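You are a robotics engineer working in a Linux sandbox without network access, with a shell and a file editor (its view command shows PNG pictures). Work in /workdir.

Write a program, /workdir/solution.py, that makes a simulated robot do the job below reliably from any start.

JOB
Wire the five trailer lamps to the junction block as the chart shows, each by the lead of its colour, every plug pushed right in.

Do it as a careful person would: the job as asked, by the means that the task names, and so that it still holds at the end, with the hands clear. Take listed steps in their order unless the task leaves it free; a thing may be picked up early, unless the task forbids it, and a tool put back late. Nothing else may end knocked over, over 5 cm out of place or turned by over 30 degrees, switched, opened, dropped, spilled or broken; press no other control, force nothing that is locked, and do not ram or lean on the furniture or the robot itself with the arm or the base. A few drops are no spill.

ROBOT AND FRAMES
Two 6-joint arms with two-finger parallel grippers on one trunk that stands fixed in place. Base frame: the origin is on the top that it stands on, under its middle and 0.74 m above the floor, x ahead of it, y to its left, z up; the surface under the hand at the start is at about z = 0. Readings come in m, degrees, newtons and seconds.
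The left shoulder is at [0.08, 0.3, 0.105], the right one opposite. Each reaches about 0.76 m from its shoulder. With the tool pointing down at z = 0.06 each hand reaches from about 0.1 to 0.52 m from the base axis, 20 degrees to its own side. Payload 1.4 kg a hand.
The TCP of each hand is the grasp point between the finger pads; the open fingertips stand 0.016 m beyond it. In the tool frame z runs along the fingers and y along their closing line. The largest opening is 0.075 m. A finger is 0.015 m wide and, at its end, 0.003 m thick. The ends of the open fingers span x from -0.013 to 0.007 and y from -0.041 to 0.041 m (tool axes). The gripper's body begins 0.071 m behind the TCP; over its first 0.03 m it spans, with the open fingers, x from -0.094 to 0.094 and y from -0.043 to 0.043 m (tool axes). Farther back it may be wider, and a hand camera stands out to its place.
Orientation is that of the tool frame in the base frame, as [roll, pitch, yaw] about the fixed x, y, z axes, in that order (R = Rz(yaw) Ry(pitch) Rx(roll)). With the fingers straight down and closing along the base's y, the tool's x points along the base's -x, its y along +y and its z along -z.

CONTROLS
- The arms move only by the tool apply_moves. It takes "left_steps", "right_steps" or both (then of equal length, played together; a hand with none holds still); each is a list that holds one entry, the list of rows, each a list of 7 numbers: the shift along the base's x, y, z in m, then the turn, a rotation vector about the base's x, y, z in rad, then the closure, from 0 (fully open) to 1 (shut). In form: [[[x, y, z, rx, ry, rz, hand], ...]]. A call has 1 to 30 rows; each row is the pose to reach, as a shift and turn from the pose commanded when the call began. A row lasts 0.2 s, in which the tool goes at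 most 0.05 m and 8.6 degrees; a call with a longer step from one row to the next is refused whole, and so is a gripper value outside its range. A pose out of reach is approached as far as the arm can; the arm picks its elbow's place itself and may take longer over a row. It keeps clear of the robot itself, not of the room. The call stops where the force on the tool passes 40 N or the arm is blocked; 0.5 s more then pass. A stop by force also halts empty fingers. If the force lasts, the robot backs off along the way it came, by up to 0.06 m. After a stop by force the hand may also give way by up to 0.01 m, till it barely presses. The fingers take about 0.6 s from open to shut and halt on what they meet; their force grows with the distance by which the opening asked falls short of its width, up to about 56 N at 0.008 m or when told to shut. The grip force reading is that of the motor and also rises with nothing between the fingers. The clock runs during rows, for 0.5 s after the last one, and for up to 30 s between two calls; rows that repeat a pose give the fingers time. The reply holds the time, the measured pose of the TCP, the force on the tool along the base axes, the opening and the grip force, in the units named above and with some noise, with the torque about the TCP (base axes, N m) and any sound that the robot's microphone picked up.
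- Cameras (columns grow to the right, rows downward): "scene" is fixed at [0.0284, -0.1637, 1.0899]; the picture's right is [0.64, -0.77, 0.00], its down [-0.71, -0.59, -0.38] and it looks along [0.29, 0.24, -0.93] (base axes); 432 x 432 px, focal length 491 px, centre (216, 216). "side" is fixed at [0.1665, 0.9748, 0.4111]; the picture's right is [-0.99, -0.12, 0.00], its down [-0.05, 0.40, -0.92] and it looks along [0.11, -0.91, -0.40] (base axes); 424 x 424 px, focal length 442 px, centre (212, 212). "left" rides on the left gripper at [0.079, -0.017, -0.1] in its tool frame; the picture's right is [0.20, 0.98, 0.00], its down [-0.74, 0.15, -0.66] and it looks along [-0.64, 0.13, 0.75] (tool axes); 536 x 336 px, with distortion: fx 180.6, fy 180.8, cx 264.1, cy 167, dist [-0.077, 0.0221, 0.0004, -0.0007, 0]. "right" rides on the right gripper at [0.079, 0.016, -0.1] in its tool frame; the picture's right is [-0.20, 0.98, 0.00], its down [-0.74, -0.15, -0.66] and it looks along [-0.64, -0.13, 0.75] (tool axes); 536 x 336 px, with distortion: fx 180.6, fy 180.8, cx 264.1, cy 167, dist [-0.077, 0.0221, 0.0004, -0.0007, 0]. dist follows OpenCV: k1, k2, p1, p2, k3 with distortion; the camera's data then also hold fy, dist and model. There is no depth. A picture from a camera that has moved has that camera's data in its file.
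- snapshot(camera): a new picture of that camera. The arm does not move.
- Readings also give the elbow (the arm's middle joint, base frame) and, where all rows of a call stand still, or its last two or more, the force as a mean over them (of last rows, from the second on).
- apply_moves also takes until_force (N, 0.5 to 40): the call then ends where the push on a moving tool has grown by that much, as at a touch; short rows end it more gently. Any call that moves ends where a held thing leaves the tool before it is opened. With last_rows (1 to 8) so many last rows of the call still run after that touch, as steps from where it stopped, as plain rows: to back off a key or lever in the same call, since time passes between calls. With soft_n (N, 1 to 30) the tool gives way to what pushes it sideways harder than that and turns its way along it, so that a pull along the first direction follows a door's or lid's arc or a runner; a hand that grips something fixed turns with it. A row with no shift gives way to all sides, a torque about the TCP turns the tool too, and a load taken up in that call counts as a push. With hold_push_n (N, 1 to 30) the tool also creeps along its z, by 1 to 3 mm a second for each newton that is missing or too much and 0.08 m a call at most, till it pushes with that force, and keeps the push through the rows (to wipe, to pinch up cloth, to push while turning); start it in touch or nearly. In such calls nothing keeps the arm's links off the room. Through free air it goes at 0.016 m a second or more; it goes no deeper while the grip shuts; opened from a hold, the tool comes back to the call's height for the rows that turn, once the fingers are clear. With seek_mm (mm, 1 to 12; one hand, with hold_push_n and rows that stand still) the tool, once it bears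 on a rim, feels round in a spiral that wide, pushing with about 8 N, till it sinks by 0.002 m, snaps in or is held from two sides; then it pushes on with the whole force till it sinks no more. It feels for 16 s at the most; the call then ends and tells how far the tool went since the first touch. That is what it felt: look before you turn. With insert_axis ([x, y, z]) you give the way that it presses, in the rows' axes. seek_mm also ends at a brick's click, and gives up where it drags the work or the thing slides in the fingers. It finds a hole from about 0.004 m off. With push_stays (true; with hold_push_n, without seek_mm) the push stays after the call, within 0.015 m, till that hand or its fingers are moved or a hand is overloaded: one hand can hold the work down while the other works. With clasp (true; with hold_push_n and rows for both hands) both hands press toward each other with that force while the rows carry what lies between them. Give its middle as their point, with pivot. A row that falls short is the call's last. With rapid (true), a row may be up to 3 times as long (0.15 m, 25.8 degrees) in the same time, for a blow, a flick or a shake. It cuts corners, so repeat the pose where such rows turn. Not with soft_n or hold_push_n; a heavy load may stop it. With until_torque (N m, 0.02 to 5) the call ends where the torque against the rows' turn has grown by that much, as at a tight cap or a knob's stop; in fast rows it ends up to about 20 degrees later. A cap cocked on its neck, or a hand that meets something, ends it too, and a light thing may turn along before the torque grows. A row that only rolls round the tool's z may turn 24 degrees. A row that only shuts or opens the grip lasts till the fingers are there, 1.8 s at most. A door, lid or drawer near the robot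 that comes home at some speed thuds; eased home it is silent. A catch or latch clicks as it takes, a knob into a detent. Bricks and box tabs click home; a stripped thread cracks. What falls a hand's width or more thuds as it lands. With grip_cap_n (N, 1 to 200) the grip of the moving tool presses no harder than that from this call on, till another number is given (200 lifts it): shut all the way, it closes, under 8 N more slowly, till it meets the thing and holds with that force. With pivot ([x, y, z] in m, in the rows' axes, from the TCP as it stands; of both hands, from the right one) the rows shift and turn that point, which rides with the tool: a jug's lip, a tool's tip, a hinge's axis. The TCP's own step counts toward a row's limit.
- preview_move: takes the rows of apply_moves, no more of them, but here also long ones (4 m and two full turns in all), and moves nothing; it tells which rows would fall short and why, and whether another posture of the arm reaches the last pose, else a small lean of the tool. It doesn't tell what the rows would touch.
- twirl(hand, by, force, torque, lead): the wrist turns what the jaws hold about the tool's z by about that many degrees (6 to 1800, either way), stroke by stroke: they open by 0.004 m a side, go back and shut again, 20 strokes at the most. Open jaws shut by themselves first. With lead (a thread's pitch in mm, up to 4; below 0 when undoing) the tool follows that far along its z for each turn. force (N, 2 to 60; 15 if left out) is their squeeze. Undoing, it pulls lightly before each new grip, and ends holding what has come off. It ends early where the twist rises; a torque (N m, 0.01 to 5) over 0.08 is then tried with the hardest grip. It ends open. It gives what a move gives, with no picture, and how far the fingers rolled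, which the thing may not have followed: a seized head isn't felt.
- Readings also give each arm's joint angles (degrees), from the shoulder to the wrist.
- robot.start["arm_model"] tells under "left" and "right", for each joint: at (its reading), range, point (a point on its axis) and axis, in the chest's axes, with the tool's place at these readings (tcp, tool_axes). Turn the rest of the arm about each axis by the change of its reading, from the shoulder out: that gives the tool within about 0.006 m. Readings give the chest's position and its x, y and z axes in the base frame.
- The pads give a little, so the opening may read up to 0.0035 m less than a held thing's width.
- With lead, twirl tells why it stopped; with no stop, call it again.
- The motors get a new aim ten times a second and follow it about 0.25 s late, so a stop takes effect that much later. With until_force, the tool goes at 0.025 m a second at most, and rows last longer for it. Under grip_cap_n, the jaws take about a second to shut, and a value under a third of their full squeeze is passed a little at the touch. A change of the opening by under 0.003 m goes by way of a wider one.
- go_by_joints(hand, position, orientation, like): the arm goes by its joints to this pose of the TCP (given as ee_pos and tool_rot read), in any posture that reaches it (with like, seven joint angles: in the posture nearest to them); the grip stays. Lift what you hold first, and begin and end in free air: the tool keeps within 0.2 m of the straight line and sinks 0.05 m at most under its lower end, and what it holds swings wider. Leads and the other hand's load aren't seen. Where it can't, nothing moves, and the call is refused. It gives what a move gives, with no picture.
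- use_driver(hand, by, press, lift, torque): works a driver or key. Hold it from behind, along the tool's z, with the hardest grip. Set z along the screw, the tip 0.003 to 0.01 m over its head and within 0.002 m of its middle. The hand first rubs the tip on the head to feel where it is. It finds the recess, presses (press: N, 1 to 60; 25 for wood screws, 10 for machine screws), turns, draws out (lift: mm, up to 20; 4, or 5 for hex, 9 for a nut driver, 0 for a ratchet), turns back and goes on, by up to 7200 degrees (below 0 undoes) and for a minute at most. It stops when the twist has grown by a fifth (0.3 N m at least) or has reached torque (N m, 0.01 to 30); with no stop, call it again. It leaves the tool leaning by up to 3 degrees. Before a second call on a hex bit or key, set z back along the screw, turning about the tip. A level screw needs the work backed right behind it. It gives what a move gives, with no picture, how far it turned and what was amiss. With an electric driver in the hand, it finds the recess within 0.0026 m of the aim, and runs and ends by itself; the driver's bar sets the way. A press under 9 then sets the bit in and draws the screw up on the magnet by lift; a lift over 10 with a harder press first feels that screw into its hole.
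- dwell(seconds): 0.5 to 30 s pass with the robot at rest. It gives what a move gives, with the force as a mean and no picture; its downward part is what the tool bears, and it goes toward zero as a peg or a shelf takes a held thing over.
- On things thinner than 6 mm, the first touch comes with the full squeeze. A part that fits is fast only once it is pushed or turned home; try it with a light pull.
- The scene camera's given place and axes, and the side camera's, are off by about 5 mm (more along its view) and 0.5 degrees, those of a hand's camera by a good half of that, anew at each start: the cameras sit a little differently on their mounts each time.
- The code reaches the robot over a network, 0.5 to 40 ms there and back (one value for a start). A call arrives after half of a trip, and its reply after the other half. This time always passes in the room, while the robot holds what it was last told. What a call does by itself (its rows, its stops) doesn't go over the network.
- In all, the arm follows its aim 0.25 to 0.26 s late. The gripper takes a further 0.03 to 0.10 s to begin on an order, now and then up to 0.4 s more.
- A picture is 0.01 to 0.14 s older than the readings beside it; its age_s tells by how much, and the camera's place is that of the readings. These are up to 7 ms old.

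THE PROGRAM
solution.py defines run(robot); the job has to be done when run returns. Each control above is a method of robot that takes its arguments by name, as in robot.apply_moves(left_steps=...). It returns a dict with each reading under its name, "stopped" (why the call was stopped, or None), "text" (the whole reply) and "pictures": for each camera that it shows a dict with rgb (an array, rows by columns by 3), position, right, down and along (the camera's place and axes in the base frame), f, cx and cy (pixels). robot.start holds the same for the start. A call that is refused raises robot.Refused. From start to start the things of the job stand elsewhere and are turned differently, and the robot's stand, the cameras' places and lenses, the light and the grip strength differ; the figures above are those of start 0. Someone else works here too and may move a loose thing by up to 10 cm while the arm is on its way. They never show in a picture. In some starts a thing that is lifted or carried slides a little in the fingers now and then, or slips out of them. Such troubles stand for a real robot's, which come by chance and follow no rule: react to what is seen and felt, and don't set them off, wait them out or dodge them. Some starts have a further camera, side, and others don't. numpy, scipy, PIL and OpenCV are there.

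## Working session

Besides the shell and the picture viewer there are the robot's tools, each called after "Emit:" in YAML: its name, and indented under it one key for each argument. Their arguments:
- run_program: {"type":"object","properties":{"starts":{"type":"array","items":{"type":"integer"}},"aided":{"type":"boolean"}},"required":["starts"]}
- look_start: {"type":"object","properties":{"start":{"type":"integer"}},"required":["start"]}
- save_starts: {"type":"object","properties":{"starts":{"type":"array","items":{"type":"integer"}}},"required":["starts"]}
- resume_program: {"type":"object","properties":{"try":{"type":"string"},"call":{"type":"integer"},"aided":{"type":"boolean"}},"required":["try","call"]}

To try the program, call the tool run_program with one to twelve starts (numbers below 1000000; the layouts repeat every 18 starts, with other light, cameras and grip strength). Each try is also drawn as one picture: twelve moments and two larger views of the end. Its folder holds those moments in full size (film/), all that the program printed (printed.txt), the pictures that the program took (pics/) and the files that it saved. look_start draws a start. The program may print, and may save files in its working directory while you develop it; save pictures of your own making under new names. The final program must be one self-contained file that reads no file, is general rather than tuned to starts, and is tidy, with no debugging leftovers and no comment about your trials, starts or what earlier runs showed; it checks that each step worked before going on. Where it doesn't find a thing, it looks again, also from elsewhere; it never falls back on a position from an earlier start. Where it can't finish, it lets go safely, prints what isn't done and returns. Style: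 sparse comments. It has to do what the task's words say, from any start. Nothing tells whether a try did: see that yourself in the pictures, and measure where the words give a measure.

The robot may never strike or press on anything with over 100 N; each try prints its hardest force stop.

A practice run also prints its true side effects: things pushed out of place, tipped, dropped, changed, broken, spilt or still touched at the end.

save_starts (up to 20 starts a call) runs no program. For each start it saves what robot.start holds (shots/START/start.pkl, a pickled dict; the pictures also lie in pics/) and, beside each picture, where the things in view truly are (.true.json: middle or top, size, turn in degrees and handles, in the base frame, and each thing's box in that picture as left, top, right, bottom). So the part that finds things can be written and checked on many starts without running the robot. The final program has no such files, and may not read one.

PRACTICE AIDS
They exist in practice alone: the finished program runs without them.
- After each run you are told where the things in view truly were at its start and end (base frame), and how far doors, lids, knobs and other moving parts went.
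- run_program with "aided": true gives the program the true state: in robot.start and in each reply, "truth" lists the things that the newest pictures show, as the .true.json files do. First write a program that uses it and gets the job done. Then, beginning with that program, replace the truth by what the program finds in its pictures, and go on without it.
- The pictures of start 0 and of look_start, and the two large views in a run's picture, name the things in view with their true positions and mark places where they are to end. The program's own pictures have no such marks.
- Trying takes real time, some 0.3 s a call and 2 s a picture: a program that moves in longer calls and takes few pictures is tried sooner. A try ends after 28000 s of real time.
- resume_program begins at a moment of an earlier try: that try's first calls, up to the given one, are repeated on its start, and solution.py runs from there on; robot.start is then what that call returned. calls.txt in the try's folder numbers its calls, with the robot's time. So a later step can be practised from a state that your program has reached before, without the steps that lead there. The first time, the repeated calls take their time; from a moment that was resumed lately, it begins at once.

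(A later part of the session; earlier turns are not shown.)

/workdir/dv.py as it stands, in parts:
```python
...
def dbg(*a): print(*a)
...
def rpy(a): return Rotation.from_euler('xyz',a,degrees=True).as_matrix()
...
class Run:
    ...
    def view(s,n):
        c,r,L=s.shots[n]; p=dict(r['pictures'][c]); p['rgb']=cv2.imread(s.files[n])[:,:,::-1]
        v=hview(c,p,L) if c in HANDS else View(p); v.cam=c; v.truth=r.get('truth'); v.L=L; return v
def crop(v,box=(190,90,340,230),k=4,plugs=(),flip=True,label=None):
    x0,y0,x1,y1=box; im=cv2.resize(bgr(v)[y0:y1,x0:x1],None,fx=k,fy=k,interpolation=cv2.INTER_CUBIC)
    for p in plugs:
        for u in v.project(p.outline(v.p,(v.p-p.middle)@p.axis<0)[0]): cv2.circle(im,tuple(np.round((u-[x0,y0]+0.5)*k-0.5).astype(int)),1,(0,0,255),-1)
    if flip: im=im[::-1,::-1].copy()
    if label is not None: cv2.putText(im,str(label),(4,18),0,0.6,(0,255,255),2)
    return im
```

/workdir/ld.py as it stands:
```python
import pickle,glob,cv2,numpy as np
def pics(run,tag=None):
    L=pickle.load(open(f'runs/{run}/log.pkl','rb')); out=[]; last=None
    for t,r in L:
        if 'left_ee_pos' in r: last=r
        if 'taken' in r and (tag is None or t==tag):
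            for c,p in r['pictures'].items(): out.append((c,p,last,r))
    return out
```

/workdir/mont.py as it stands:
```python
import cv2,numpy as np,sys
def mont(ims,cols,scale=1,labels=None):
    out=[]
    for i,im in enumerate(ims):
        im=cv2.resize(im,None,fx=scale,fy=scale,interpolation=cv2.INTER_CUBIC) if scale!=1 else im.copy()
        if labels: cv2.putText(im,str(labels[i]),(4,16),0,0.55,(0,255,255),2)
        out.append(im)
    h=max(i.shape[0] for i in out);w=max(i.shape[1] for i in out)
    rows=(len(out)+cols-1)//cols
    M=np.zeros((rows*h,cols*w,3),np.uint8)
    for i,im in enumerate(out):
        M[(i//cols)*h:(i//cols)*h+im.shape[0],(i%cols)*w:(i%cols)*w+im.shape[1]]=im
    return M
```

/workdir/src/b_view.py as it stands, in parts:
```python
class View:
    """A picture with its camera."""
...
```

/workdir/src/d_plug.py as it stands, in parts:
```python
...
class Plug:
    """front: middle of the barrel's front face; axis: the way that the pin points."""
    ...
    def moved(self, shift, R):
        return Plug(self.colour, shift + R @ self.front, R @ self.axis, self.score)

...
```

```bash
cd /workdir && cp -r src src_v1 && for s in 4 9; do echo == $s; grep -v "   mv\| mv \|sight\|travel\|aim\|touch:\|push\|relaxed" runs/006_start$s/dbg.txt | cut -c1-260 | tail -n 42; done
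```

```text
== 4
[423] refind [286.6 344.3 7.6] -54.913 0.982 1.000 true (283 339 7) tilt 90
[423] room [25. 25.]
[425] refind [281.1 347.2 12.4] -55.194 0.908 0.906 true (283 339 7) tilt 90
[425] room [25. 25.]
[428] down -1.368 rel [ 3.1 -2.2 -0.1] 0.809 true (283 339 7) tilt 90
[431] held [29.7 0. -9.8] [57. 0. -5.4] true (273 352 58) tilt 90
[443] HOME left tail yellow true (365 410 33) tilt 94
[448] plugs ye(372,-47|-86|0.99) wh(138,-176|-62|1.00) br(336,486|100|0.99) gr(171,-351|-87|1.00)
[448] options br>left side:0.8 gr>right tail:1.8 ye>1(relay):2.6 br>left side(relay):2.9 wh>plate:3.6 gr>right tail(relay):4.2
[448] GRASP brown left behind 0.021 [337.2 480.7 6.5] 99.754 flip 0 lean 35 roll -17 -> left side entry 0 cost 0.803
[451] refind [330.4 502.6 13.9] 101.776 0.991 1.000 true (327 491 7) tilt 93
[451] room [25. 25.]
[453] refind [326.6 502.7 13.6] 101.939 0.897 0.870 true (327 491 7) tilt 93
[453] room [25. 25.]
[456] down 2.012 rel [-0.2 2.1 -3.7] 0.579 true (327 491 7) tilt 93
[459] held [ 26.3 0. -12.3] [57.3 0. -0.8] true (330 477 53) tilt 91
[471] HOME left side brown true (365 286 34) tilt 89
[476] plugs ye(373,-49|-93|0.93) wh(138,-176|-62|1.00) gr(171,-351|-88|1.00)
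[476] options gr>right tail:1.8 ye>1(relay):2.6 wh>plate:3.6 gr>right tail(relay):4.2 wh>plate(relay):5.5
[476] GRASP green right behind 0.021 [ 170.6 -345.2 6.5] -87.529 flip 0 lean 35 roll -9 -> right tail entry 0 cost 0.225
[480] plugs ye(380,-39|-102|0.95) wh(138,-176|-62|1.00) gr(171,-351|-87|1.00)
[480] options ye>1(relay):2.5 gr>right tail:2.8 wh>plate:3.6 gr>right tail(relay):4.7 wh>plate(relay):5.5
[480] GRASP green right behind 0.021 [ 170.5 -345.1 6.5] -87.439 flip 0 lean 35 roll -9 -> right tail entry 0 cost 2.225
[484] plugs ye(373,-49|-93|0.95) wh(138,-176|-62|1.00) gr(171,-351|-87|1.00)
[484] options ye>1(relay):2.6 wh>plate:3.6 gr>right tail(relay):5.2 wh>plate(relay):5.5
[484] GRASP white left behind 0.021 [ 134.9 -171.  6.5] -61.766 flip 0 lean 35 roll -17 -> plate entry 0 cost 1.359
[486] refind [ 124. -188.7 28.9] -60.823 0.811 0.969 true (139 -172 7) tilt 90
[486] room [25. 11.5]
[488] LOST
[493] plugs ye(373,-49|-93|0.94) wh(138,-176|-62|1.00) gr(171,-351|-87|1.00)
[493] options ye>1(relay):2.6 wh>plate:4.6 gr>right tail(relay):5.2 wh>plate(relay):6.0
[493] GRASP white left behind 0.021 [ 134.9 -171.  6.5] -61.824 flip 0 lean 35 roll -17 -> plate entry 0 cost 3.342
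[495] refind [ 124.7 -187.9 29.1] -60.698 0.777 0.968 true (139 -172 7) tilt 90
[495] room [25. 11.5]
[497] LOST
[502] plugs ye(373,-49|-92|0.93) wh(138,-176|-62|1.00) gr(171,-351|-88|1.00)
[502] options ye>1(relay):2.6 gr>right tail(relay):5.2 wh>plate(relay):6.5
[502] GRASP green right behind 0.059 [ 168.9 -306.8 2.3] -86.206 flip 0 lean 5 roll 0 -> (array([ 180. , -240. , 2.3]), -94.67418672820267) entry 0 cost 5.028
[504] room [25. 25.]
[506] room [25. 25.]
[510] BAD WIDTH 0.200
[513] real 1538.377
== 9
[291] room [25. 25.]
[305] plugs ye(239,297|99|0.95) ye(301,-277|-105|0.92) gr(295,-42|-42|0.68)
[305] options ye>1(relay):4.5 ye>left tail(relay):5.0 gr>right tail(relay):5.0
[305] GRASP yellow right behind 0.059 [ 312.8 -234.1 2.3] -102.287 flip 180 lean 5 roll 0 -> (array([ 300. , -180. , 2.3]), -89.31601873161961) entry 28 cost 2.237
[307] room [25. 25.]
[309] room [25. 25.]
[322] plugs ye(226,332|101|1.00) ye(307,-221|-100|0.95) gr(293,-48|-44|0.53)
[322] options ye>1:1.8 ye>left tail:2.1 ye>1(relay):4.5 ye>left tail(relay):5.1 gr>right tail(relay):5.6
[322] GRASP yellow left behind 0.021 [ 308.4 -215.4 6.5] -99.766 flip 0 lean 35 roll 9 -> 1 entry 0 cost 0.225
[324] refind [ 298.3 -241. 15.1] -92.600 1.000 0.969 true (303 -236 8) tilt 88
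[324] room [25. 25.]
[326] LOST
[331] plugs ye(225,332|101|1.00) ye(308,-221|-100|0.95) gr(352,145|-68|0.55)
[331] options ye>left tail:2.1 ye>1:3.0 gr>right tail(relay):5.0 ye>1(relay):5.1 ye>left tail(relay):5.6
[331] GRASP yellow left behind 0.021 [226.1 326.9 6.5] 101.056 flip 0 lean 35 roll 9 -> left tail entry 0 cost 1.002
[335] plugs ye(225,332|101|1.00) ye(308,-221|-100|0.93) gr(352,145|-67|0.53)
[335] options ye>1:3.0 ye>left tail:3.1 gr>right tail(relay):5.1 ye>1(relay):5.6 ye>left tail(relay):6.1
[335] GRASP yellow left behind 0.021 [ 308.5 -215.4 6.5] -99.705 flip 0 lean 35 roll 9 -> 1 entry 0 cost 2.225
[337] refind [ 297.9 -238.8 16.4] -92.938 1.000 0.969 true (303 -236 8) tilt 88
[337] room [25. 25.]
[339] LOST
[344] plugs ye(226,333|101|1.00) ye(307,-221|-100|0.95) gr(293,-48|-45|0.52)
[344] options ye>left tail:3.1 gr>right tail(relay):5.6 ye>1(relay):6.0 ye>left tail(relay):6.6
[344] GRASP yellow left behind 0.021 [227. 327.1 6.5] 100.864 flip 0 lean 35 roll 9 -> left tail entry 0 cost 2.977
[348] plugs ye(226,332|101|1.00) ye(307,-221|-100|0.97) gr(293,-48|-45|0.53)
[348] options gr>right tail(relay):5.6 ye>1(relay):6.5 ye>left tail(relay):7.1
[348] GRASP green left behind 0.021 [289.4 -43.8 6.5] -44.702 flip 0 lean 5 roll 0 -> (array([ 220. , -120. , 6.5]), -20.0) entry -28 cost 1.667
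[350] refind [295.6 -53.6 3.6] -37.840 0.705 0.777 true (294 -50 7) tilt 90
[350] room [25. 7.5]
[350] CROWDED
[355] plugs ye(225,333|101|1.00) ye(307,-221|-100|0.95) gr(293,-47|-45|0.52)
[355] options gr>right tail(relay):6.1 ye>1(relay):6.5 ye>left tail(relay):7.1
[355] GRASP green right behind 0.105 [240.1 19.7 2.3] -107.119 flip 180 lean 5 roll 0 -> (array([ 260. , -240. , 2.3]), 79.89879112097081) entry 0 cost 4.378
[357] room [10.3 25. ]
[359] room [ 9.3 25. ]
[373] plugs ye(227,328|117|0.98) ye(311,-252|-85|0.98) gr(281,-142|78|1.00)
[373] options ye>1:1.9 gr>right tail:2.8 gr>right tail(relay):5.8 ye>1(relay):6.4 ye>left tail(relay):7.1
[373] GRASP yellow left behind 0.021 [ 310.5 -246.  6.5] -84.828 flip 0 lean 35 roll 17 -> 1 entry 0 cost 0.425
[375] refind [ 301.8 -264.6 18.4] -79.123 1.000 1.000 true (307 -263 7) tilt 89
[375] room [25. 25.]
[377] LOST
[378] real 1232.450
```

View /workdir/runs/006_start0/film.png

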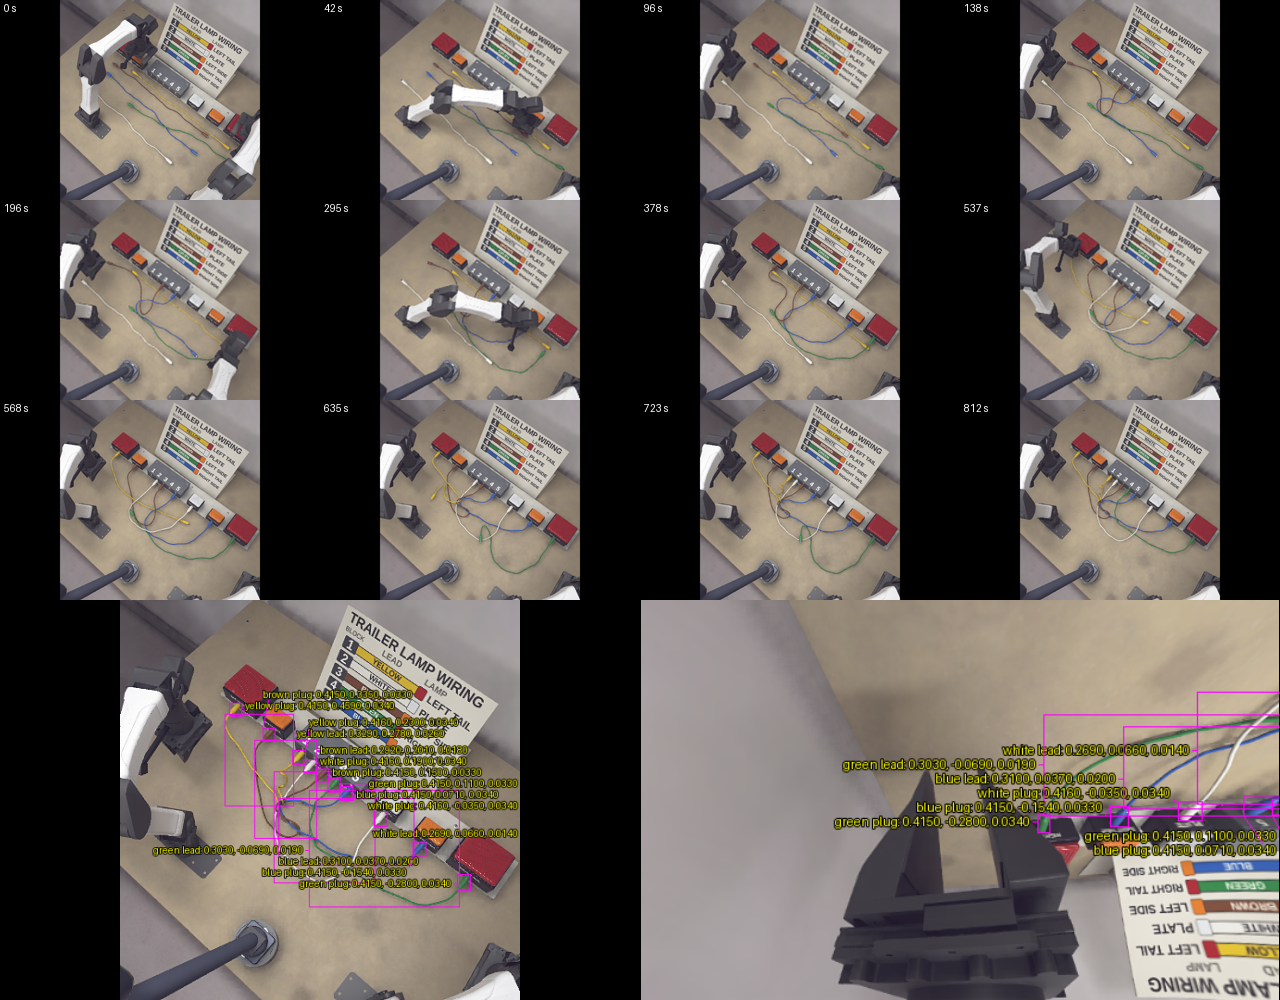

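```bash
cd /workdir && for s in 0 2 4 9; do echo == $s; grep "GRASP\|LOST\|CROWD\|UNREA\|BAD\|SLIP\|NOT IN\|HOME\|NO ROUTE\|NOTHING" runs/006_start$s/dbg.txt | sed -e 's/behind //; s/(array(//; s/entry.*//' | cut -c1-110 | awk '{printf "%s%s", (/GRASP/?"\n":" | "), $0}' | cut -c1-200; echo; done
```

```text
== 0

[22] GRASP brown left 0.021 [ 366.6 -157.6 6.5] -91.228 flip 0 lean 35 roll 0 -> 3  | [31] BAD WIDTH 0.000
[38] GRASP blue left 0.021 [303.8 417.2 6.5] 85.525 flip 0 lean 35 roll 0 -> 5  | [58] HOME 5 blue true (415 70 33) tilt 94
[63] GRASP brown left 0.021 [ 366.6 -157.6 6.5] -91.384 flip 0 lean 35 roll 0 -> 3  | [86] HOME 3 brown true (415 150 33) tilt 93
[91] GRASP green right 0.021 [249. 200.3 6.5] 96.031 flip 0 lean 35 roll 0 -> 4  | [100] BAD WIDTH 0.000
[107] GRASP green right 0.021 [ 345.2 -367.3 6.5] -80.637 flip 0 lean 35 roll 0 -> right tail  | [173] NOT IN
[182] GRASP blue left 0.021 [ 270.2 -172.1 6.5] -85.557 flip 0 lean 35 roll 0 -> right side  | [218] HOME right side blue true (415 -155 32) tilt 95
[223] GRASP green right 0.021 [ 339.4 -278.6 6.5] -1.221 flip 0 lean 35 roll 0 -> right tail  | [255] HOME right tail green true (415 -280 34) tilt 91
[260] GRASP brown left 0.021 [359.2 458.2 6.5] 108.387 flip 0 lean 35 roll -17 -> left side  | [284] HOME left side brown true (415 335 33) tilt 94
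[289] GRASP green right 0.021 [223.3 168.4 6.5] 81.197 flip 0 lean 35 roll 0 -> 4  | [291] CROWDED
[296] GRASP white left 0.021 [180.8 485.3 6.5] 87.671 flip 0 lean 35 roll 9 -> 2  | [326] HOME 2 white true (416 190 33) tilt 92
[331] GRASP white left 0.021 [ 157.8 -150.  6.5] -76.196 flip 0 lean 35 roll 0 -> plate  | [364] HOME plate white true (416 -35 33) tilt 92
[369] GRASP yellow left 0.059 [399.9 279. 2.3] 88.105 flip 0 lean 10 roll -14 -> [300. , 420. , 2.3]), -43.818
[387] GRASP yellow left 0.021 [342.4 423.4 6.5] -7.881 flip 0 lean 35 roll 0 -> left tail  | [419] HOME left tail yellow true (415 460 34) tilt 90
[424] GRASP green right 0.021 [218.9 167.5 6.5] 76.919 flip 0 lean 35 roll 0 -> 4  | [426] CROWDED
[431] GRASP yellow left 0.021 [353.9 -47.1 6.5] -73.783 flip 0 lean 35 roll 17 -> 1  | [433] CROWDED
[438] GRASP yellow left 0.089 [334.7 18.6 2.3] -71.624 flip 0 lean 5 roll 0 -> [220. , 340. , 2.3]), -70.95195
[455] GRASP green left 0.059 [209.3 137.6 2.3] 72.687 flip 180 lean 5 roll 0 -> [ 240. , -100. , 2.3]), 93.159
[473] GRASP green left 0.021 [220.9 -7.6 6.5] -143.719 flip 0 lean 35 roll 0 -> 4  | [476] CROWDED
[482] GRASP yellow left 0.059 [266.9 321. 2.3] -172.391 flip 180 lean 5 roll 0 -> [200. , 200. , 2.3]), 78.749
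[500] GRASP yellow right 0.021 [190.1 223. 6.5] 95.518 flip 0 lean 35 roll 0 -> 1  | [533] HOME 1 yellow true (416 230 34) tilt 89
[538] GRASP green left 0.021 [221. -7.5 6.5] -143.762 flip 0 lean 35 roll 0 -> 4  | [541] CROWDED
[547] GRASP green right 0.059 [253.4 12.9 2.3] -158.194 flip 180 lean 5 roll 0 -> [ 300. , -140. , 2.3]), 123.
[564] GRASP green right 0.021 [ 273.6 -117.6 6.5] 163.038 flip 180 lean 5 roll 0 -> [ 300. , -140. , 6.5]), -4
[584] GRASP green left 0.021 [ 297.8 -124.9 6.5] -113.353 flip 0 lean 35 roll 9 -> 4  | [608] HOME 4 green true (415 110 33) tilt 94

== 2

[22] GRASP brown left 0.021 [399.2 326.9 6.5] 85.449 flip 0 lean 35 roll -17 -> left side  | [53] HOME left side brown true (415 285 32) tilt 95
[58] GRASP blue left 0.021 [261.3 421. 6.5] 89.368 flip 0 lean 35 roll 0 -> 5  | [90] HOME 5 blue true (415 20 34) tilt 90
[95] GRASP brown left 0.021 [ 336.8 -200.3 6.5] -93.020 flip 0 lean 35 roll 0 -> 3  | [97] CROWDED
[102] GRASP green right 0.021 [244.5 262.8 6.5] 81.923 flip 0 lean 35 roll -9 -> 4  | [114] BAD WIDTH 0.000
[121] GRASP white left 0.021 [328.2 437.9 6.5] 76.397 flip 0 lean 35 roll 0 -> 2  | [153] HOME 2 white true (416 140 34) tilt 90
[158] GRASP green left 0.021 [234.6 263.1 6.5] 67.539 flip 0 lean 35 roll 0 -> 4  | [178] HOME 4 green true (415 60 33) tilt 93
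[183] GRASP brown left 0.021 [ 337.6 -200.  6.5] -94.339 flip 0 lean 35 roll 9 -> 3  | [185] CROWDED
[190] GRASP white left 0.021 [ 220.9 -142.3 6.5] -87.512 flip 0 lean 35 roll 0 -> plate  | [199] SLIPPED
[204] GRASP white left 0.021 [ 219.8 -134.4 6.5] -81.281 flip 0 lean 35 roll 0 -> plate  | [236] HOME plate white true (415 -85 34) tilt 90
[241] GRASP yellow right 0.021 [ 365. -366.9 6.5] -78.633 flip 0 lean 35 roll 0 -> 1  | [263] HOME 1 yellow true (416 180 34) tilt 91
[268] GRASP yellow left 0.021 [333.9 353.4 6.5] 69.540 flip 0 lean 35 roll 0 -> left tail  | [335] NOT IN
[344] GRASP yellow left 0.021 [334.9 439.2 6.5] 33.593 flip 0 lean 35 roll 0 -> left tail  | [376] HOME left tail yellow true (416 410 34) tilt 90
[381] GRASP brown left 0.021 [ 325.2 -187.4 6.5] -70.735 flip 0 lean 35 roll 0 -> 3  | [390] BAD WIDTH 0.000
[397] GRASP brown right 0.021 [ 323.7 -187.4 6.5] -71.924 flip 0 lean 35 roll 0 -> 3  | [424] HOME 3 brown true (416 100 34) tilt 91
[429] GRASP blue left 0.021 [ 253.4 -222.  6.5] -76.438 flip 0 lean 35 roll 0 -> right side  | [438] BAD WIDTH 0.000
[445] GRASP blue left 0.021 [ 253. -222.1 6.5] -76.575 flip 0 lean 35 roll 0 -> right side  | [477] HOME right side blue true (415 -205 33) tilt 93
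[482] GRASP green right 0.059 [ 143.5 -269.5 2.3] -91.151 flip 180 lean 10 roll 14 -> [ 180. , -220. , 2.3]), 
[499] GRASP green right 0.021 [ 177.4 -265.5 6.5] -92.525 flip 180 lean 5 roll 0 -> [ 240. , -280. , 6.5]), -5
[518] GRASP green right 0.021 [ 243.7 -271.7 6.5] -61.912 flip 0 lean 35 roll 0 -> right tail  | [546] HOME right tail green true (415 -330 33) tilt 93

== 4

[22] GRASP blue left 0.021 [280.4 339.8 6.5] 86.421 flip 0 lean 35 roll 0 -> 5  | [46] HOME 5 blue true (365 20 33) tilt 93
[51] GRASP brown left 0.021 [ 328.5 -183.7 6.5] -91.785 flip 0 lean 35 roll 0 -> 3  | [55] LOST
[60] GRASP green right 0.021 [182.7 244.9 6.5] 90.936 flip 0 lean 35 roll 0 -> 4  | [80] HOME 4 green true (365 60 33) tilt 93
[85] GRASP brown left 0.021 [ 329.1 -183.9 6.5] -92.495 flip 0 lean 35 roll 0 -> 3  | [89] LOST
[94] GRASP white left 0.021 [173.1 422.4 6.5] 87.100 flip 0 lean 35 roll 9 -> 2  | [125] HOME 2 white true (366 140 34) tilt 91
[130] GRASP brown left 0.021 [ 328.8 -184.  6.5] -92.074 flip 0 lean 35 roll 0 -> 3  | [134] LOST
[139] GRASP blue right 0.021 [ 254.7 -340.7 6.5] -73.752 flip 0 lean 35 roll 0 -> right side  | [208] NOT IN
[217] GRASP blue right 0.021 [ 301.9 -201.6 6.5] 35.882 flip 0 lean 35 roll 0 -> right side  | [281] NOT IN
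[290] GRASP brown left 0.021 [ 328. -176.7 6.5] -97.801 flip 0 lean 35 roll 0 -> 3  | [299] BAD WIDTH 0.300
[306] GRASP blue right 0.021 [ 287.2 -199.1 6.5] 17.309 flip 0 lean 35 roll 0 -> right side  | [328] HOME right side blue true (365 -205 32) tilt 96
[333] GRASP brown left 0.021 [ 324. -180.  6.5] -97.123 flip 0 lean 35 roll 0 -> 3  | [337] LOST
[342] GRASP brown left 0.021 [ 324. -180.1 6.5] -97.143 flip 0 lean 35 roll 0 -> 3  | [365] HOME 3 brown true (366 100 34) tilt 91
[370] GRASP brown left 0.021 [336.8 480.3 6.5] 99.998 flip 0 lean 35 roll -17 -> left side  | [374] LOST
[380] GRASP white left 0.021 [ 135. -171.1 6.5] -61.753 flip 0 lean 35 roll -17 -> plate  | [382] CROWDED
[387] GRASP brown left 0.021 [336.8 480.5 6.5] 100.167 flip 0 lean 35 roll -17 -> left side  | [392] LOST
[398] GRASP green right 0.021 [ 170.2 -345.2 6.5] -87.447 flip 0 lean 35 roll -9 -> right tail  | [398] travel right NO ROUTE
[402] GRASP yellow left 0.059 [363. 198.6 2.3] 87.519 flip 180 lean 10 roll 14 -> [260. , 380. , 2.3]), -52.91
[421] GRASP yellow left 0.021 [283.3 342.1 6.5] -54.740 flip 0 lean 35 roll 0 -> left tail  | [443] HOME left tail yellow true (365 410 33) tilt 94
[448] GRASP brown left 0.021 [337.2 480.7 6.5] 99.754 flip 0 lean 35 roll -17 -> left side  | [471] HOME left side brown true (365 286 34) tilt 89
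[476] GRASP green right 0.021 [ 170.6 -345.2 6.5] -87.529 flip 0 lean 35 roll -9 -> right tail  | [476] travel right NO ROUTE
[480] GRASP green right 0.021 [ 170.5 -345.1 6.5] -87.439 flip 0 lean 35 roll -9 -> right tail  | [480] travel right NO ROUTE
[484] GRASP white left 0.021 [ 134.9 -171.  6.5] -61.766 flip 0 lean 35 roll -17 -> plate  | [488] LOST
[493] GRASP white left 0.021 [ 134.9 -171.  6.5] -61.824 flip 0 lean 35 roll -17 -> plate  | [497] LOST
[502] GRASP green right 0.059 [ 168.9 -306.8 2.3] -86.206 flip 0 lean 5 roll 0 -> [ 180. , -240. , 2.3]), -94. | [510] BAD WIDTH 0.200

== 9

[22] GRASP brown left 0.021 [ 324.4 -109.9 6.5] -104.126 flip 0 lean 35 roll 0 -> 3  | [46] HOME 3 brown true (416 150 34) tilt 91
[51] GRASP brown left 0.021 [351.5 459.6 6.5] 89.283 flip 0 lean 35 roll 0 -> left side  | [73] HOME left side brown true (414 335 33) tilt 94
[78] GRASP blue left 0.021 [295.5 477.6 6.5] 86.443 flip 0 lean 35 roll 0 -> 5  | [103] HOME 5 blue true (415 70 33) tilt 94
[108] GRASP green left 0.021 [377.7 431.2 6.5] 95.562 flip 0 lean 35 roll -9 -> 4  | [132] HOME 4 green true (416 110 33) tilt 92
[137] GRASP white left 0.021 [246.9 495.4 6.5] 86.687 flip 0 lean 35 roll 0 -> 2  | [141] LOST
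[146] GRASP white left 0.021 [246.9 495.6 6.5] 87.114 flip 0 lean 35 roll 0 -> 2  | [166] HOME 2 white true (415 190 33) tilt 94
[171] GRASP yellow left 0.021 [241.2 299.2 6.5] 91.000 flip 0 lean 35 roll 9 -> left tail  | [171] travel left NO ROUTE
[175] GRASP white left 0.021 [ 228.9 -151.  6.5] -65.433 flip 0 lean 35 roll 0 -> plate  | [209] HOME plate white true (415 -35 33) tilt 92
[214] GRASP yellow left 0.021 [242.1 298.3 6.5] 92.061 flip 0 lean 35 roll 9 -> left tail  | [214] travel left NO ROUTE
[218] GRASP blue left 0.021 [276.2 -97. 6.5] -87.227 flip 0 lean 35 roll 0 -> right side  | [242] HOME right side blue true (415 -155 33) tilt 94
[247] GRASP yellow left 0.021 [241.8 298. 6.5] 91.703 flip 0 lean 35 roll 9 -> left tail  | [247] travel left NO ROUTE
[251] GRASP yellow left 0.021 [241.7 298. 6.5] 91.547 flip 0 lean 35 roll 9 -> left tail  | [251] travel left NO ROUTE
[255] GRASP green right 0.089 [384.9 9.3 2.3] -97.541 flip 180 lean 10 roll -14 -> [220. , 20. , 2.3]), -28.53
[273] GRASP green right 0.021 [289.6 -37.3 6.5] -41.287 flip 0 lean 35 roll 0 -> right tail  | [275] LOST
[280] GRASP green right 0.021 [290.2 -37.7 6.5] -41.482 flip 0 lean 35 roll 0 -> right tail  | [282] LOST
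[287] GRASP yellow right 0.059 [ 352.1 -217.3 2.3] -94.689 flip 180 lean 5 roll 0 -> [ 280. , -180. , 2.3]), -
[305] GRASP yellow right 0.059 [ 312.8 -234.1 2.3] -102.287 flip 180 lean 5 roll 0 -> [ 300. , -180. , 2.3]), 
[322] GRASP yellow left 0.021 [ 308.4 -215.4 6.5] -99.766 flip 0 lean 35 roll 9 -> 1  | [326] LOST
[331] GRASP yellow left 0.021 [226.1 326.9 6.5] 101.056 flip 0 lean 35 roll 9 -> left tail  | [331] travel left NO ROUTE
[335] GRASP yellow left 0.021 [ 308.5 -215.4 6.5] -99.705 flip 0 lean 35 roll 9 -> 1  | [339] LOST
[344] GRASP yellow left 0.021 [227. 327.1 6.5] 100.864 flip 0 lean 35 roll 9 -> left tail  | [344] travel left NO ROUTE
[348] GRASP green left 0.021 [289.4 -43.8 6.5] -44.702 flip 0 lean 5 roll 0 -> [ 220. , -120. , 6.5]), -20.0)  | [350] CROWDED
[355] GRASP green right 0.105 [240.1 19.7 2.3] -107.119 flip 180 lean 5 roll 0 -> [ 260. , -240. , 2.3]), 79.8
[373] GRASP yellow left 0.021 [ 310.5 -246.  6.5] -84.828 flip 0 lean 35 roll 17 -> 1  | [377] LOST
```

```bash
cd /workdir && sed -n 1,135p runs/006_start0/dbg.txt | cut -c1-210
```

```text
[0] board [432. 152. 0.] 0
[0] travel left 1
[1]  mv l 6 [-198. 102. 14.1] [ 0.2 -3. -0.1] -> t2.8 [201.5 400.5 149.2] F [0.9 1.2 1.8] w74.9 
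[2] mount left [-1.3 2.1 3.9] 0.153 54
[2] travel right 1
[3]  mv r 6 [-197.2 -102.4 18.5] [-0.1 -3.3 0.6] -> t4.6 [ 199.5 -399.5 150.3] F [ 1.4 -0.7 1.5] w74.7 
[4] mount right [-3.7 0.6 2.9] 0.106 53
[4] travel left 2
[5]  mv l 11 [ 160.4 -248.7 -49.3] [ -0.3 -31.9 -0.3] -> t7.4 [360.7 150.5 101.4] F [-0.4 -1.5 1.1] w74.9 
[6] sight False ['left tail', 'left side', '1', '2', '3', '4', '5', 'plate'] [ 1.5 -1.1 6.4] [-0.1 -0.5 1.8]
[6] travel left 3
[7]  mv l 7 [ -0.2 142.6 -7.4] [ 0.1 0. -1.3] -> t9.7 [359.8 294. 93.6] F [0.2 0.5 1.1] w74.9 
[8] sight False ['left tail', 'left side', '1', '2', '3', '4', '5', '_left side', '_left side', '_2', '_3', '_5'] [-1.2 2.9 4.9] [ 0.7 -1.1 2.5]
[8] travel left 3
[9]  mv l 7 [ 3.2 135.2 1.8] [-0.8 0.7 -1.1] -> t12.1 [361.7 428.9 95.2] F [0. 0.5 2.1] w74.9 
[10] sight False ['left tail', 'left side', '1', '2', '_left side', '_left side', '_2', '_left tail', '_left tail', '_left tail'] [-4.7 5.5 4.3] [ 1.2 -0.1 2.5]
[10] travel left 2
[11]  mv l 8 [-161.9 -28.9 55.1] [ 1.5 30.9 2.3] -> t14.7 [201.7 399.3 149.8] F [-0.7 -0.4 -1.3] w30.5 
[11] travel right 2
[12]  mv r 15 [162.6 471.4 -50.4] [ 0.3 -32.1 0.1] -> t18.2 [361.9 71. 100.5] F [0. 1.3 0.5] w74.7 
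[13] sight False ['left side', '1', '2', '3', '4', '5', 'plate', 'right side', '_left side', '_left side', '_2', '_3', '_5', '_plate', '_plate', '_plate', '_4', '_left side', '_1'] [-4.3 8.1 3.2] [-0.7 -0.4 5. 
[13] travel right 3
[14]  mv r 7 [ 4.2 -167.1 -3.8] [ 0.3 0.2 -5.3] -> t21.0 [366.6 -96.8 95.1] F [-1.8 -1.3 1.3] w74.7 
[15] sight False ['3', '4', '5', 'plate', 'right side', 'right tail', '_3', '_5', '_plate', '_plate', '_plate', '_4', '_right side'] [-3.6 6. 6. ] [-0.8 -0.9 4.8]
[15] travel right 3
[16]  mv r 7 [ -1.3 -147.3 -1.1] [0.2 0.6 0.4] -> t23.7 [ 365.1 -243.2 96.1] F [1.4 0.4 1.3] w74.7 
[17] sight False ['plate', 'right side', 'right tail', '_plate', '_plate', '_plate', '_right side', '_right side', '_right tail', '_right tail'] [-2.5 1.4 8.1] [-1.5 -1.9 4.7]
[17] travel right 2
[18]  mv r 9 [-165.4 -157. 53.7] [ 0.4 31.4 5.1] -> t26.6 [ 199.7 -399.8 147.6] F [ 3.1 -0.3 2.2] w30.5 
[22] plugs ye(401,322|89|1.00) ye(384,-270|-96|1.00) wh(181,491|88|1.00) wh(159,-108|-93|0.94) br(369,430|89|0.97) br(366,-163|-91|0.92) gr(346,-373|-81|1.00) gr(249,206|97|0.93) bl(304,422|85|1.00) bl(266,-173
[22] options br>3:0.5 bl>5:1.0 br>left side:1.6 gr>4:1.6 gr>right tail:1.7 wh>2:2.1
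[22] GRASP brown left behind 0.021 [ 366.6 -157.6 6.5] -91.228 flip 0 lean 35 roll 0 -> 3 entry 0 cost 0.000
[22] travel left 2
[23]  mv l 21 [ 162.1 -536. -60.9] [-24.9 -24.8 -88.5] -> t42.0 [ 363.2 -135. 91.1] F [ 0.6 -0.9 1.9] w30.5 
[24] refind [ 362.7 -163.  9.7] -92.001 0.980 0.938 true (363 -167 7) tilt 90
[24] room [25. 16.5]
[25]  mv l 3 [ -2.9 -17. -40.1] [-0.5 0.3 -1.1] -> t43.4 [ 361.2 -152. 51.3] F [0.1 0.5 1.4] w26.3 
[26] refind [ 364. -161.9 9.8] -91.034 0.981 0.969 true (363 -167 7) tilt 90
[26] room [25. 16.5]
[27]  mv l 2 [ 0.5 0.5 -14.1] [ 0.3 -0.1 1.1] -> t44.5 [ 360.7 -151.5 36.7] F [ 2.3 -1.7 1. ] w26.3 
[28]  mv l 9 [ 2. 0.1 -32. ] [ 0.2 -0.2 0.3] {'until_force': 6} -> t45.5 [ 360.8 -151.5 32.6] F [-0.5 0.9 -0.4] w26.3 stopped in row 2 (left hand): the force on the tool changed by as much as w 
[29]  mv l 8 [ 1.9 0.1 -27.9] [ 0.2 -0.2 0.2] {'until_force': 6} -> t46.5 [ 361.9 -150.9 32. ] F [-2.7 3.2 0.1] w26.3 stopped in row 2 (left hand): the force on the tool changed by as much as w 
[30] down 13.292 rel [ -2.5 2.7 -12.6] 0.927 true (363 -167 7) tilt 90
[31]  mv l 2 [0. 0. 0.3] [0. 0. 0.] -> t47.7 [ 361.1 -151.8 32.5] F [-0.9 2.7 -1.1] w0.0 
[31] BAD WIDTH 0.000
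[32]  mv l 2 [0. 0. 0.] [0. 0. 0.] -> t48.9 [ 361.1 -151.9 32.4] F [-1. 2.9 -0.4] w16.1 
[33]  mv l 5 [ 0.2 10. 45. ] [ 0. -0. 0.] -> t50.4 [ 361.7 -142.4 77.2] F [ 0.3 -0.1 -1.6] w16.1 
[33] travel left 2
[34]  mv l 21 [-161.7 542.4 72.8] [25.1 24.8 88.5] -> t55.2 [200.7 399.6 150.5] F [-1.3 -0.9 -0.3] w30.0 
[38] plugs ye(400,323|87|1.00) ye(384,-271|-96|1.00) wh(181,491|88|1.00) wh(159,-108|-93|0.94) br(370,430|89|0.98) br(366,-163|-91|0.92) gr(249,206|97|0.95) gr(346,-373|-81|1.00) bl(304,423|86|1.00) bl(266,-173
[38] options bl>5:1.0 br>3:1.5 br>left side:1.6 gr>4:1.6 gr>right tail:1.7 wh>2:2.1
[38] GRASP blue left behind 0.021 [303.8 417.2 6.5] 85.525 flip 0 lean 35 roll 0 -> 5 entry 0 cost 0.000
[38] travel left 2
[39]  mv l 16 [106.6 -7.8 -59.5] [ 23.4 -25.6 83.1] -> t69.5 [306.3 391.9 91.7] F [0.4 1.4 1.6] w30.0 
[40] refind [298.7 411.9 5.6] 85.780 0.984 0.969 true (302 421 7) tilt 90
[40] room [25. 25.]
[41]  mv l 3 [ -8.5 10.5 -44.4] [0.4 0.1 0.3] -> t71.0 [297. 402.2 46.8] F [ 0.6 -1.5 2.5] w29.3 
[42] refind [300. 411.1 5.7] 85.539 0.918 0.836 true (302 421 7) tilt 90
[42] room [25. 25.]
[43]  mv l 2 [ 2.2 -0.5 -13.1] [-0.2 0.2 -0.1] -> t72.0 [299.5 402.3 34.1] F [-0.8 -0.3 0.9] w29.3 
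[44]  mv l 9 [ -0.3 -1.5 -33.1] [ 0.1 -0.3 -0.1] {'until_force': 6} -> t74.0 [299.2 401.3 14.3] F [ 0.1 -0.9 -0.4] w29.3 stopped in row 7 (left hand): the force on the tool changed by as much as w 
[45] down -0.693 rel [ 0.6 -1.4 -0.1] 0.463 true (302 421 7) tilt 90
[46]  mv l 2 [0. 0. 0.3] [0. 0. 0.] -> t75.2 [299.4 401.1 14.4] F [ 1.4 -0.7 -0.4] w12.2 
[47]  mv l 4 [ -1.4 -17.9 50.3] [0. 0. 0.] -> t76.6 [298.4 382.4 63.4] F [-1.9 1. -2. ] w12.2 
[48] held [ 25.8 0. -10.5] [57.2 0. -2.4] true (300 403 55) tilt 90
[48] travel left 3
[49]  mv l 23 [ 65.8 -308.2 -13. ] [ 1.6 -1.6 -87.2] -> t81.8 [364.5 75.1 51.7] F [-0.3 0.4 1.4] w12.1 
[50] sight False ['left side', '1', '2', '3', '4', 'plate', 'right side', '_left side', '_left side', '_2', '_3', '_plate', '_plate', '_plate', '_left tail', '_left side', '_1', '_right side', '_right side'] [ 
[51]  mv l 4 [ 26.4 -2.4 -12.5] [ 0.5 1.2 -0.3] -> t84.1 [390.3 73. 39.8] F [-3.9 2.6 2.9] w12.1 
[52] sight True ['left side', '1', '2', '3', '4', 'plate', '_left side', '_left side', '_2', '_3', '_plate', '_plate', '_plate', '_left side', '_1', '_right side'] [-0.4 -1.3 5.2] [-0.3 -1.3 1.7]
[52] aim [-7.4 -0.6 0.1] true (407 70 33) tilt 92
[53]  mv l 6 [15.8 0.4 -0.3] [-0. -0.3 0.2] -> t86.5 [396. 74.4 38.7] F [-13.6 3. 8.5] w12.1 
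[53] touch: short 10.154 off [-10.1 1.1 -0.5]
[54]  mv l 6 [ 67.5 -15.5 49.7] [ -6.6 -18.8 6.1] -> t88.2 [404. 73.6 40.6] F [-23.4 1.2 5.9] w12.1 snap
[54] push 20 short 2.180 off [-2.1 0.3 1.4] [0.5 0.3 0.1] True
[55]  mv l 5 [-67.5 15.5 -49.7] [ 6.6 18.8 -6.1] -> t89.8 [399.6 74. 38.6] F [-1.7 -2.9 6. ] w12.1 
[55] relaxed: short 6.542 off [-6.5 0.7 -0.6]
[56]  mv l 2 [0. 0. 0.] [0. 0. 0.] -> t91.3 [399.4 73.9 38.9] F [ 0.5 -0.7 0.3] w23.3 
[57]  mv l 5 [-10. 0.4 45. ] [ 0. -0. -0.] -> t92.8 [396.8 72.7 82.5] F [ 0.4 0.2 -0.9] w23.3 
[58] sight True ['left side', '1', '2', '3', '4', 'plate', '_left side', '_left side', '_2', '_3', '_5', '_plate', '_plate', '_plate', '_4', '_1', '_right side'] [ 0.7 -0.4 4.7] [-0.3 -1.4 1.9]
[58] HOME 5 blue true (415 70 33) tilt 94
[58] travel left 2
[59]  mv l 12 [-197.1 327.2 68.1] [ 0.1 33.2 2. ] -> t96.4 [198.4 399.2 152.4] F [-0.8 -0.5 -1.8] w30.1 
[63] plugs ye(400,322|88|1.00) ye(384,-270|-96|1.00) wh(181,491|88|1.00) wh(159,-108|-93|0.94) br(369,430|89|0.98) br(366,-163|-91|0.93) gr(346,-373|-81|1.00) gr(249,205|97|0.93) bl(263,-159|-100|0.95)
[63] options br>3:0.5 br>left side:1.5 gr>4:1.6 gr>right tail:1.7 wh>2:2.1 wh>plate:2.2
[63] GRASP brown left behind 0.021 [ 366.6 -157.6 6.5] -91.384 flip 0 lean 35 roll 0 -> 3 entry 0 cost 0.000
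[63] travel left 2
[64]  mv l 21 [ 167.2 -535.5 -62.3] [-25.4 -24.7 -89.4] -> t109.7 [ 366.8 -134.6 89.5] F [ 7. -6.3 1.8] w30.1 
[65] refind [ 362.7 -165.3 9.2] -91.271 0.948 0.938 true (363 -167 7) tilt 90
[65] room [25. 16.5]
[66]  mv l 3 [ -6.8 -20.2 -39. ] [-0.2 0.1 0.3] -> t111.0 [ 359.4 -154.9 52.1] F [-0.1 0.1 0.7] w26.1 
[67] refind [ 365. -165.4 7.2] -91.874 0.958 0.969 true (363 -167 7) tilt 90
[67] room [25. 16.5]
[68]  mv l 2 [ 3.3 -0.1 -18. ] [-0.1 0.1 -0.1] -> t112.2 [ 363.7 -155.5 34.3] F [-1.2 0. 1.1] w26.1 
[69]  mv l 9 [ 0.2 0.5 -32.5] [ 0.1 -0.2 -0.7] {'until_force': 6} -> t113.9 [ 361.9 -155. 18.6] F [-2.2 3.1 -0.9] w26.1 stopped in row 6 (left hand): the force on the tool changed by as much as w 
[70] down 2.794 rel [-4. 2.3 0.6] 0.730 true (363 -167 7) tilt 90
[71]  mv l 3 [0.1 4.1 5. ] [ 0.2 -0.5 0.3] -> t115.2 [ 363.5 -151.5 22.3] F [ 1.8 -3.5 -1.2] w26.1 
[72]  mv l 5 [ -0.2 0.6 -18.3] [-0.3 0.5 -0. ] {'until_force': 6} -> t116.1 [ 363. -151.4 22. ] F [-1.2 0.1 -0.7] w26.1 stopped in row 2 (left hand): the force on the tool changed by as much as w 
[73] down 3.994 rel [-4.7 1.7 -1.8] 0.766 true (363 -167 7) tilt 90
[74]  mv l 2 [0. 0. 0.3] [0. 0. 0.] -> t117.3 [ 364. -150.9 22.3] F [ 3.1 -5.5 1.2] w12.0 
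[75]  mv l 4 [ 0.4 18. 49.4] [-0. -0. -0.] -> t118.6 [ 364. -132.8 69.8] F [-3.3 2.9 -3.1] w12.0 
[76] held [ 21.7 0. -11.4] [57.3 0. -0.6] true (360 -149 54) tilt 91
[76] travel left 3
[77]  mv l 23 [ 3.3 286. -17.9] [-0.1 -0.2 90. ] -> t123.8 [366.3 152.9 53.8] F [ 1.3 -0.2 1.1] w12.0 
[78] sight False ['left tail', 'left side', '1', '2', '4', 'plate', '_left side', '_left side', '_5', '_plate', '_plate', '_plate', '_left tail', '_left tail', '_left tail', '_4', '_left side', '_1'] [-0. -0.2 
[79]  mv l 4 [ 29.1 -0.7 -13. ] [0.2 0.8 0.1] -> t126.0 [394.8 152.9 41.8] F [-3.6 1. 1.8] w11.9 
[80] sight True ['left tail', 'left side', '1', '2', '4', 'plate', '_left side', '_left side', '_2', '_5', '_plate', '_plate', '_left tail', '_left tail', '_left tail', '_4', '_left side', '_1'] [-0.5 -1.2 5.7]
[80] aim [-7. 0. 0.8] true (407 150 32) tilt 94
[81]  mv l 6 [15.5 0.2 -0.7] [-0.5 0.3 -0.2] -> t128.3 [400.4 153.5 39.1] F [-12.6 0.3 10.2] w11.9 
[81] touch: short 10.257 off [-10.3 0.3 -1.4]
[82]  mv l 6 [ 76.2 -14.8 57.7] [ -5.7 -21.3 4.4] -> t130.0 [409. 152.9 42.2] F [-18.2 -3.4 4.2] w11.9 snap
[82] push 20 short 1.702 off [-1.7 -0.3 1.7] [-0.2 0.8 -0.2] True
[83]  mv l 5 [-76.2 14.8 -57.7] [ 5.7 21.3 -4.4] -> t131.6 [404. 152.9 39.8] F [-3.4 2.1 3.8] w11.9 
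[83] relaxed: short 6.653 off [-6.7 -0.3 -0.7]
[84]  mv l 2 [0. 0. 0.] [0. 0. 0.] -> t133.1 [403.8 153. 40. ] F [-2.1 0. -0.7] w23.0 
[85]  mv l 5 [-10. 0.5 45. ] [-0. -0. 0.] -> t134.6 [401.5 153.4 84.1] F [ 0.4 0.7 -1.9] w23.0 
[86] sight True ['left tail', 'left side', '1', '2', '4', 'plate', '_left side', '_left side', '_2', '_3', '_5', '_plate', '_plate', '_plate', '_left tail', '_left tail', '_left tail', '_4', '_left side', '_1']
[86] HOME 3 brown true (415 150 33) tilt 93
[86] travel left 2
[87]  mv l 11 [-202. 246.8 65.9] [ 0.9 31. 2.1] -> t137.9 [199.5 402. 151.5] F [-1. -1.1 -0.6] w29.7 
[91] plugs ye(384,-271|-96|1.00) ye(403,322|85|0.96) wh(181,491|88|1.00) wh(159,-108|-93|0.94) br(357,463|109|0.95) gr(346,-373|-81|1.00) gr(248,206|96|0.92) bl(260,-176|-95|1.00)
[91] options gr>4:1.6 gr>right tail:1.7 bl>right side:1.7 br>left side:1.8 wh>2:2.1 wh>plate:2.2
[91] GRASP green right behind 0.021 [249. 200.3 6.5] 96.031 flip 0 lean 35 roll 0 -> 4 entry 10 cost 0.333
[91] travel right 2
[92]  mv r 22 [ 55.4 571.7 -55.6] [ 26.9 -24. 92.9] -> t150.1 [254.8 172.3 92.4] F [1.8 2.2 1.9] w30.5 
[93] refind [241.3 202.9 2. ] 87.195 1.000 1.000 true (245 213 7) tilt 90
[93] room [25. 25.]
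[94]  mv r 3 [-13.6 20.9 -49. ] [-0. -0.1 -8.8] -> t151.5 [241.9 193.2 43.7] F [0.8 0. 1.5] w29.3 
[95] refind [244.3 197.1 7.2] 85.551 1.000 1.000 true (245 213 7) tilt 90
[95] room [24.5 25. ]
[96]  mv r 2 [ 2.2 -6.2 -9.2] [-0.1 -0.2 -2. ] -> t152.8 [243.8 186.7 32.2] F [-2.6 -7. -1.4] w29.3 
[97]  mv r 8 [ -0.3 0. -29.7] [0.1 0.2 0.3] {'until_force': 6} -> t153.7 [243.2 187.3 32.4] F [-0.6 -1. -1. ] w29.3 stopped in row 2 (right hand): the force on the tool changed by as much as 
[98]  mv r 8 [ 0.3 -0.6 -29.9] [0. 0.2 0.2] {'until_force': 6} -> t154.6 [243.7 187.6 32.5] F [-0.5 -1.6 -1.1] w29.3 stopped in row 2 (right hand): the force on the tool changed by as much as 
[99] down 15.971 rel [ -2.3 -1.5 -14.4] 0.932 true (245 213 7) tilt 90
[100]  mv r 2 [0. 0. 0.3] [0. 0. 0.] -> t155.8 [243.5 187.7 32.3] F [-0.3 -1. 0.4] w0.0 
```

```bash
cd /workdir && cat > t10.py <<'E'
from dv import *
import sys
r=Run(sys.argv[1]); tags=sys.argv[2].split(','); lo,hi=int(sys.argv[3]),int(sys.argv[4]); ims=[]
mounts={}
for l in open(r.dir+'/dbg.txt'):
    if ' mount ' in l: mounts[l.split()[2]]=np.array(l.split('[')[2].split(']')[0].split(),float)/1e3
for n,ks in r.keeps.items():
    if not lo<=n<=hi or n not in r.shots: continue
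    for tag,k in ks:
        if tag not in tags: continue
        v=r.view(n); c=v.cam; S=r.calls[0][2]; v0=View(dict(S['pictures'][c],rgb=v.rgb)); R0=rpy(S[c+'_tool_rot']); eye=((v0.p-S[c+'_ee_pos'])@R0, R0.T@v0.R)
        R=v.R@eye[1].T; p=v.p-R@eye[0]; v.p=v.p+R@mounts[c]
        P=[]
        if tag=='plug': P=[Plug(k['colour'],k['front'],k['axis'])]
        if tag in('held','ref'): P=[Plug(k['colour'],k['front'],k['axis']).moved(p,R)]
        box=(195,100,335,225) if c=='left' else (195,100,335,225)
        ims.append(crop(v,box,3,P,label='%d %s'%(n,tag)))
cv2.imwrite('v/a.png',mont(ims,4) if 0 else np.vstack([np.hstack((ims[i:i+4]+[0*ims[0]]*3)[:4]) for i in range(0,len(ims),4)]))
E
python3 t10.py 006_start0 plug,ref,held 39 81
```

```text
(no output)
```

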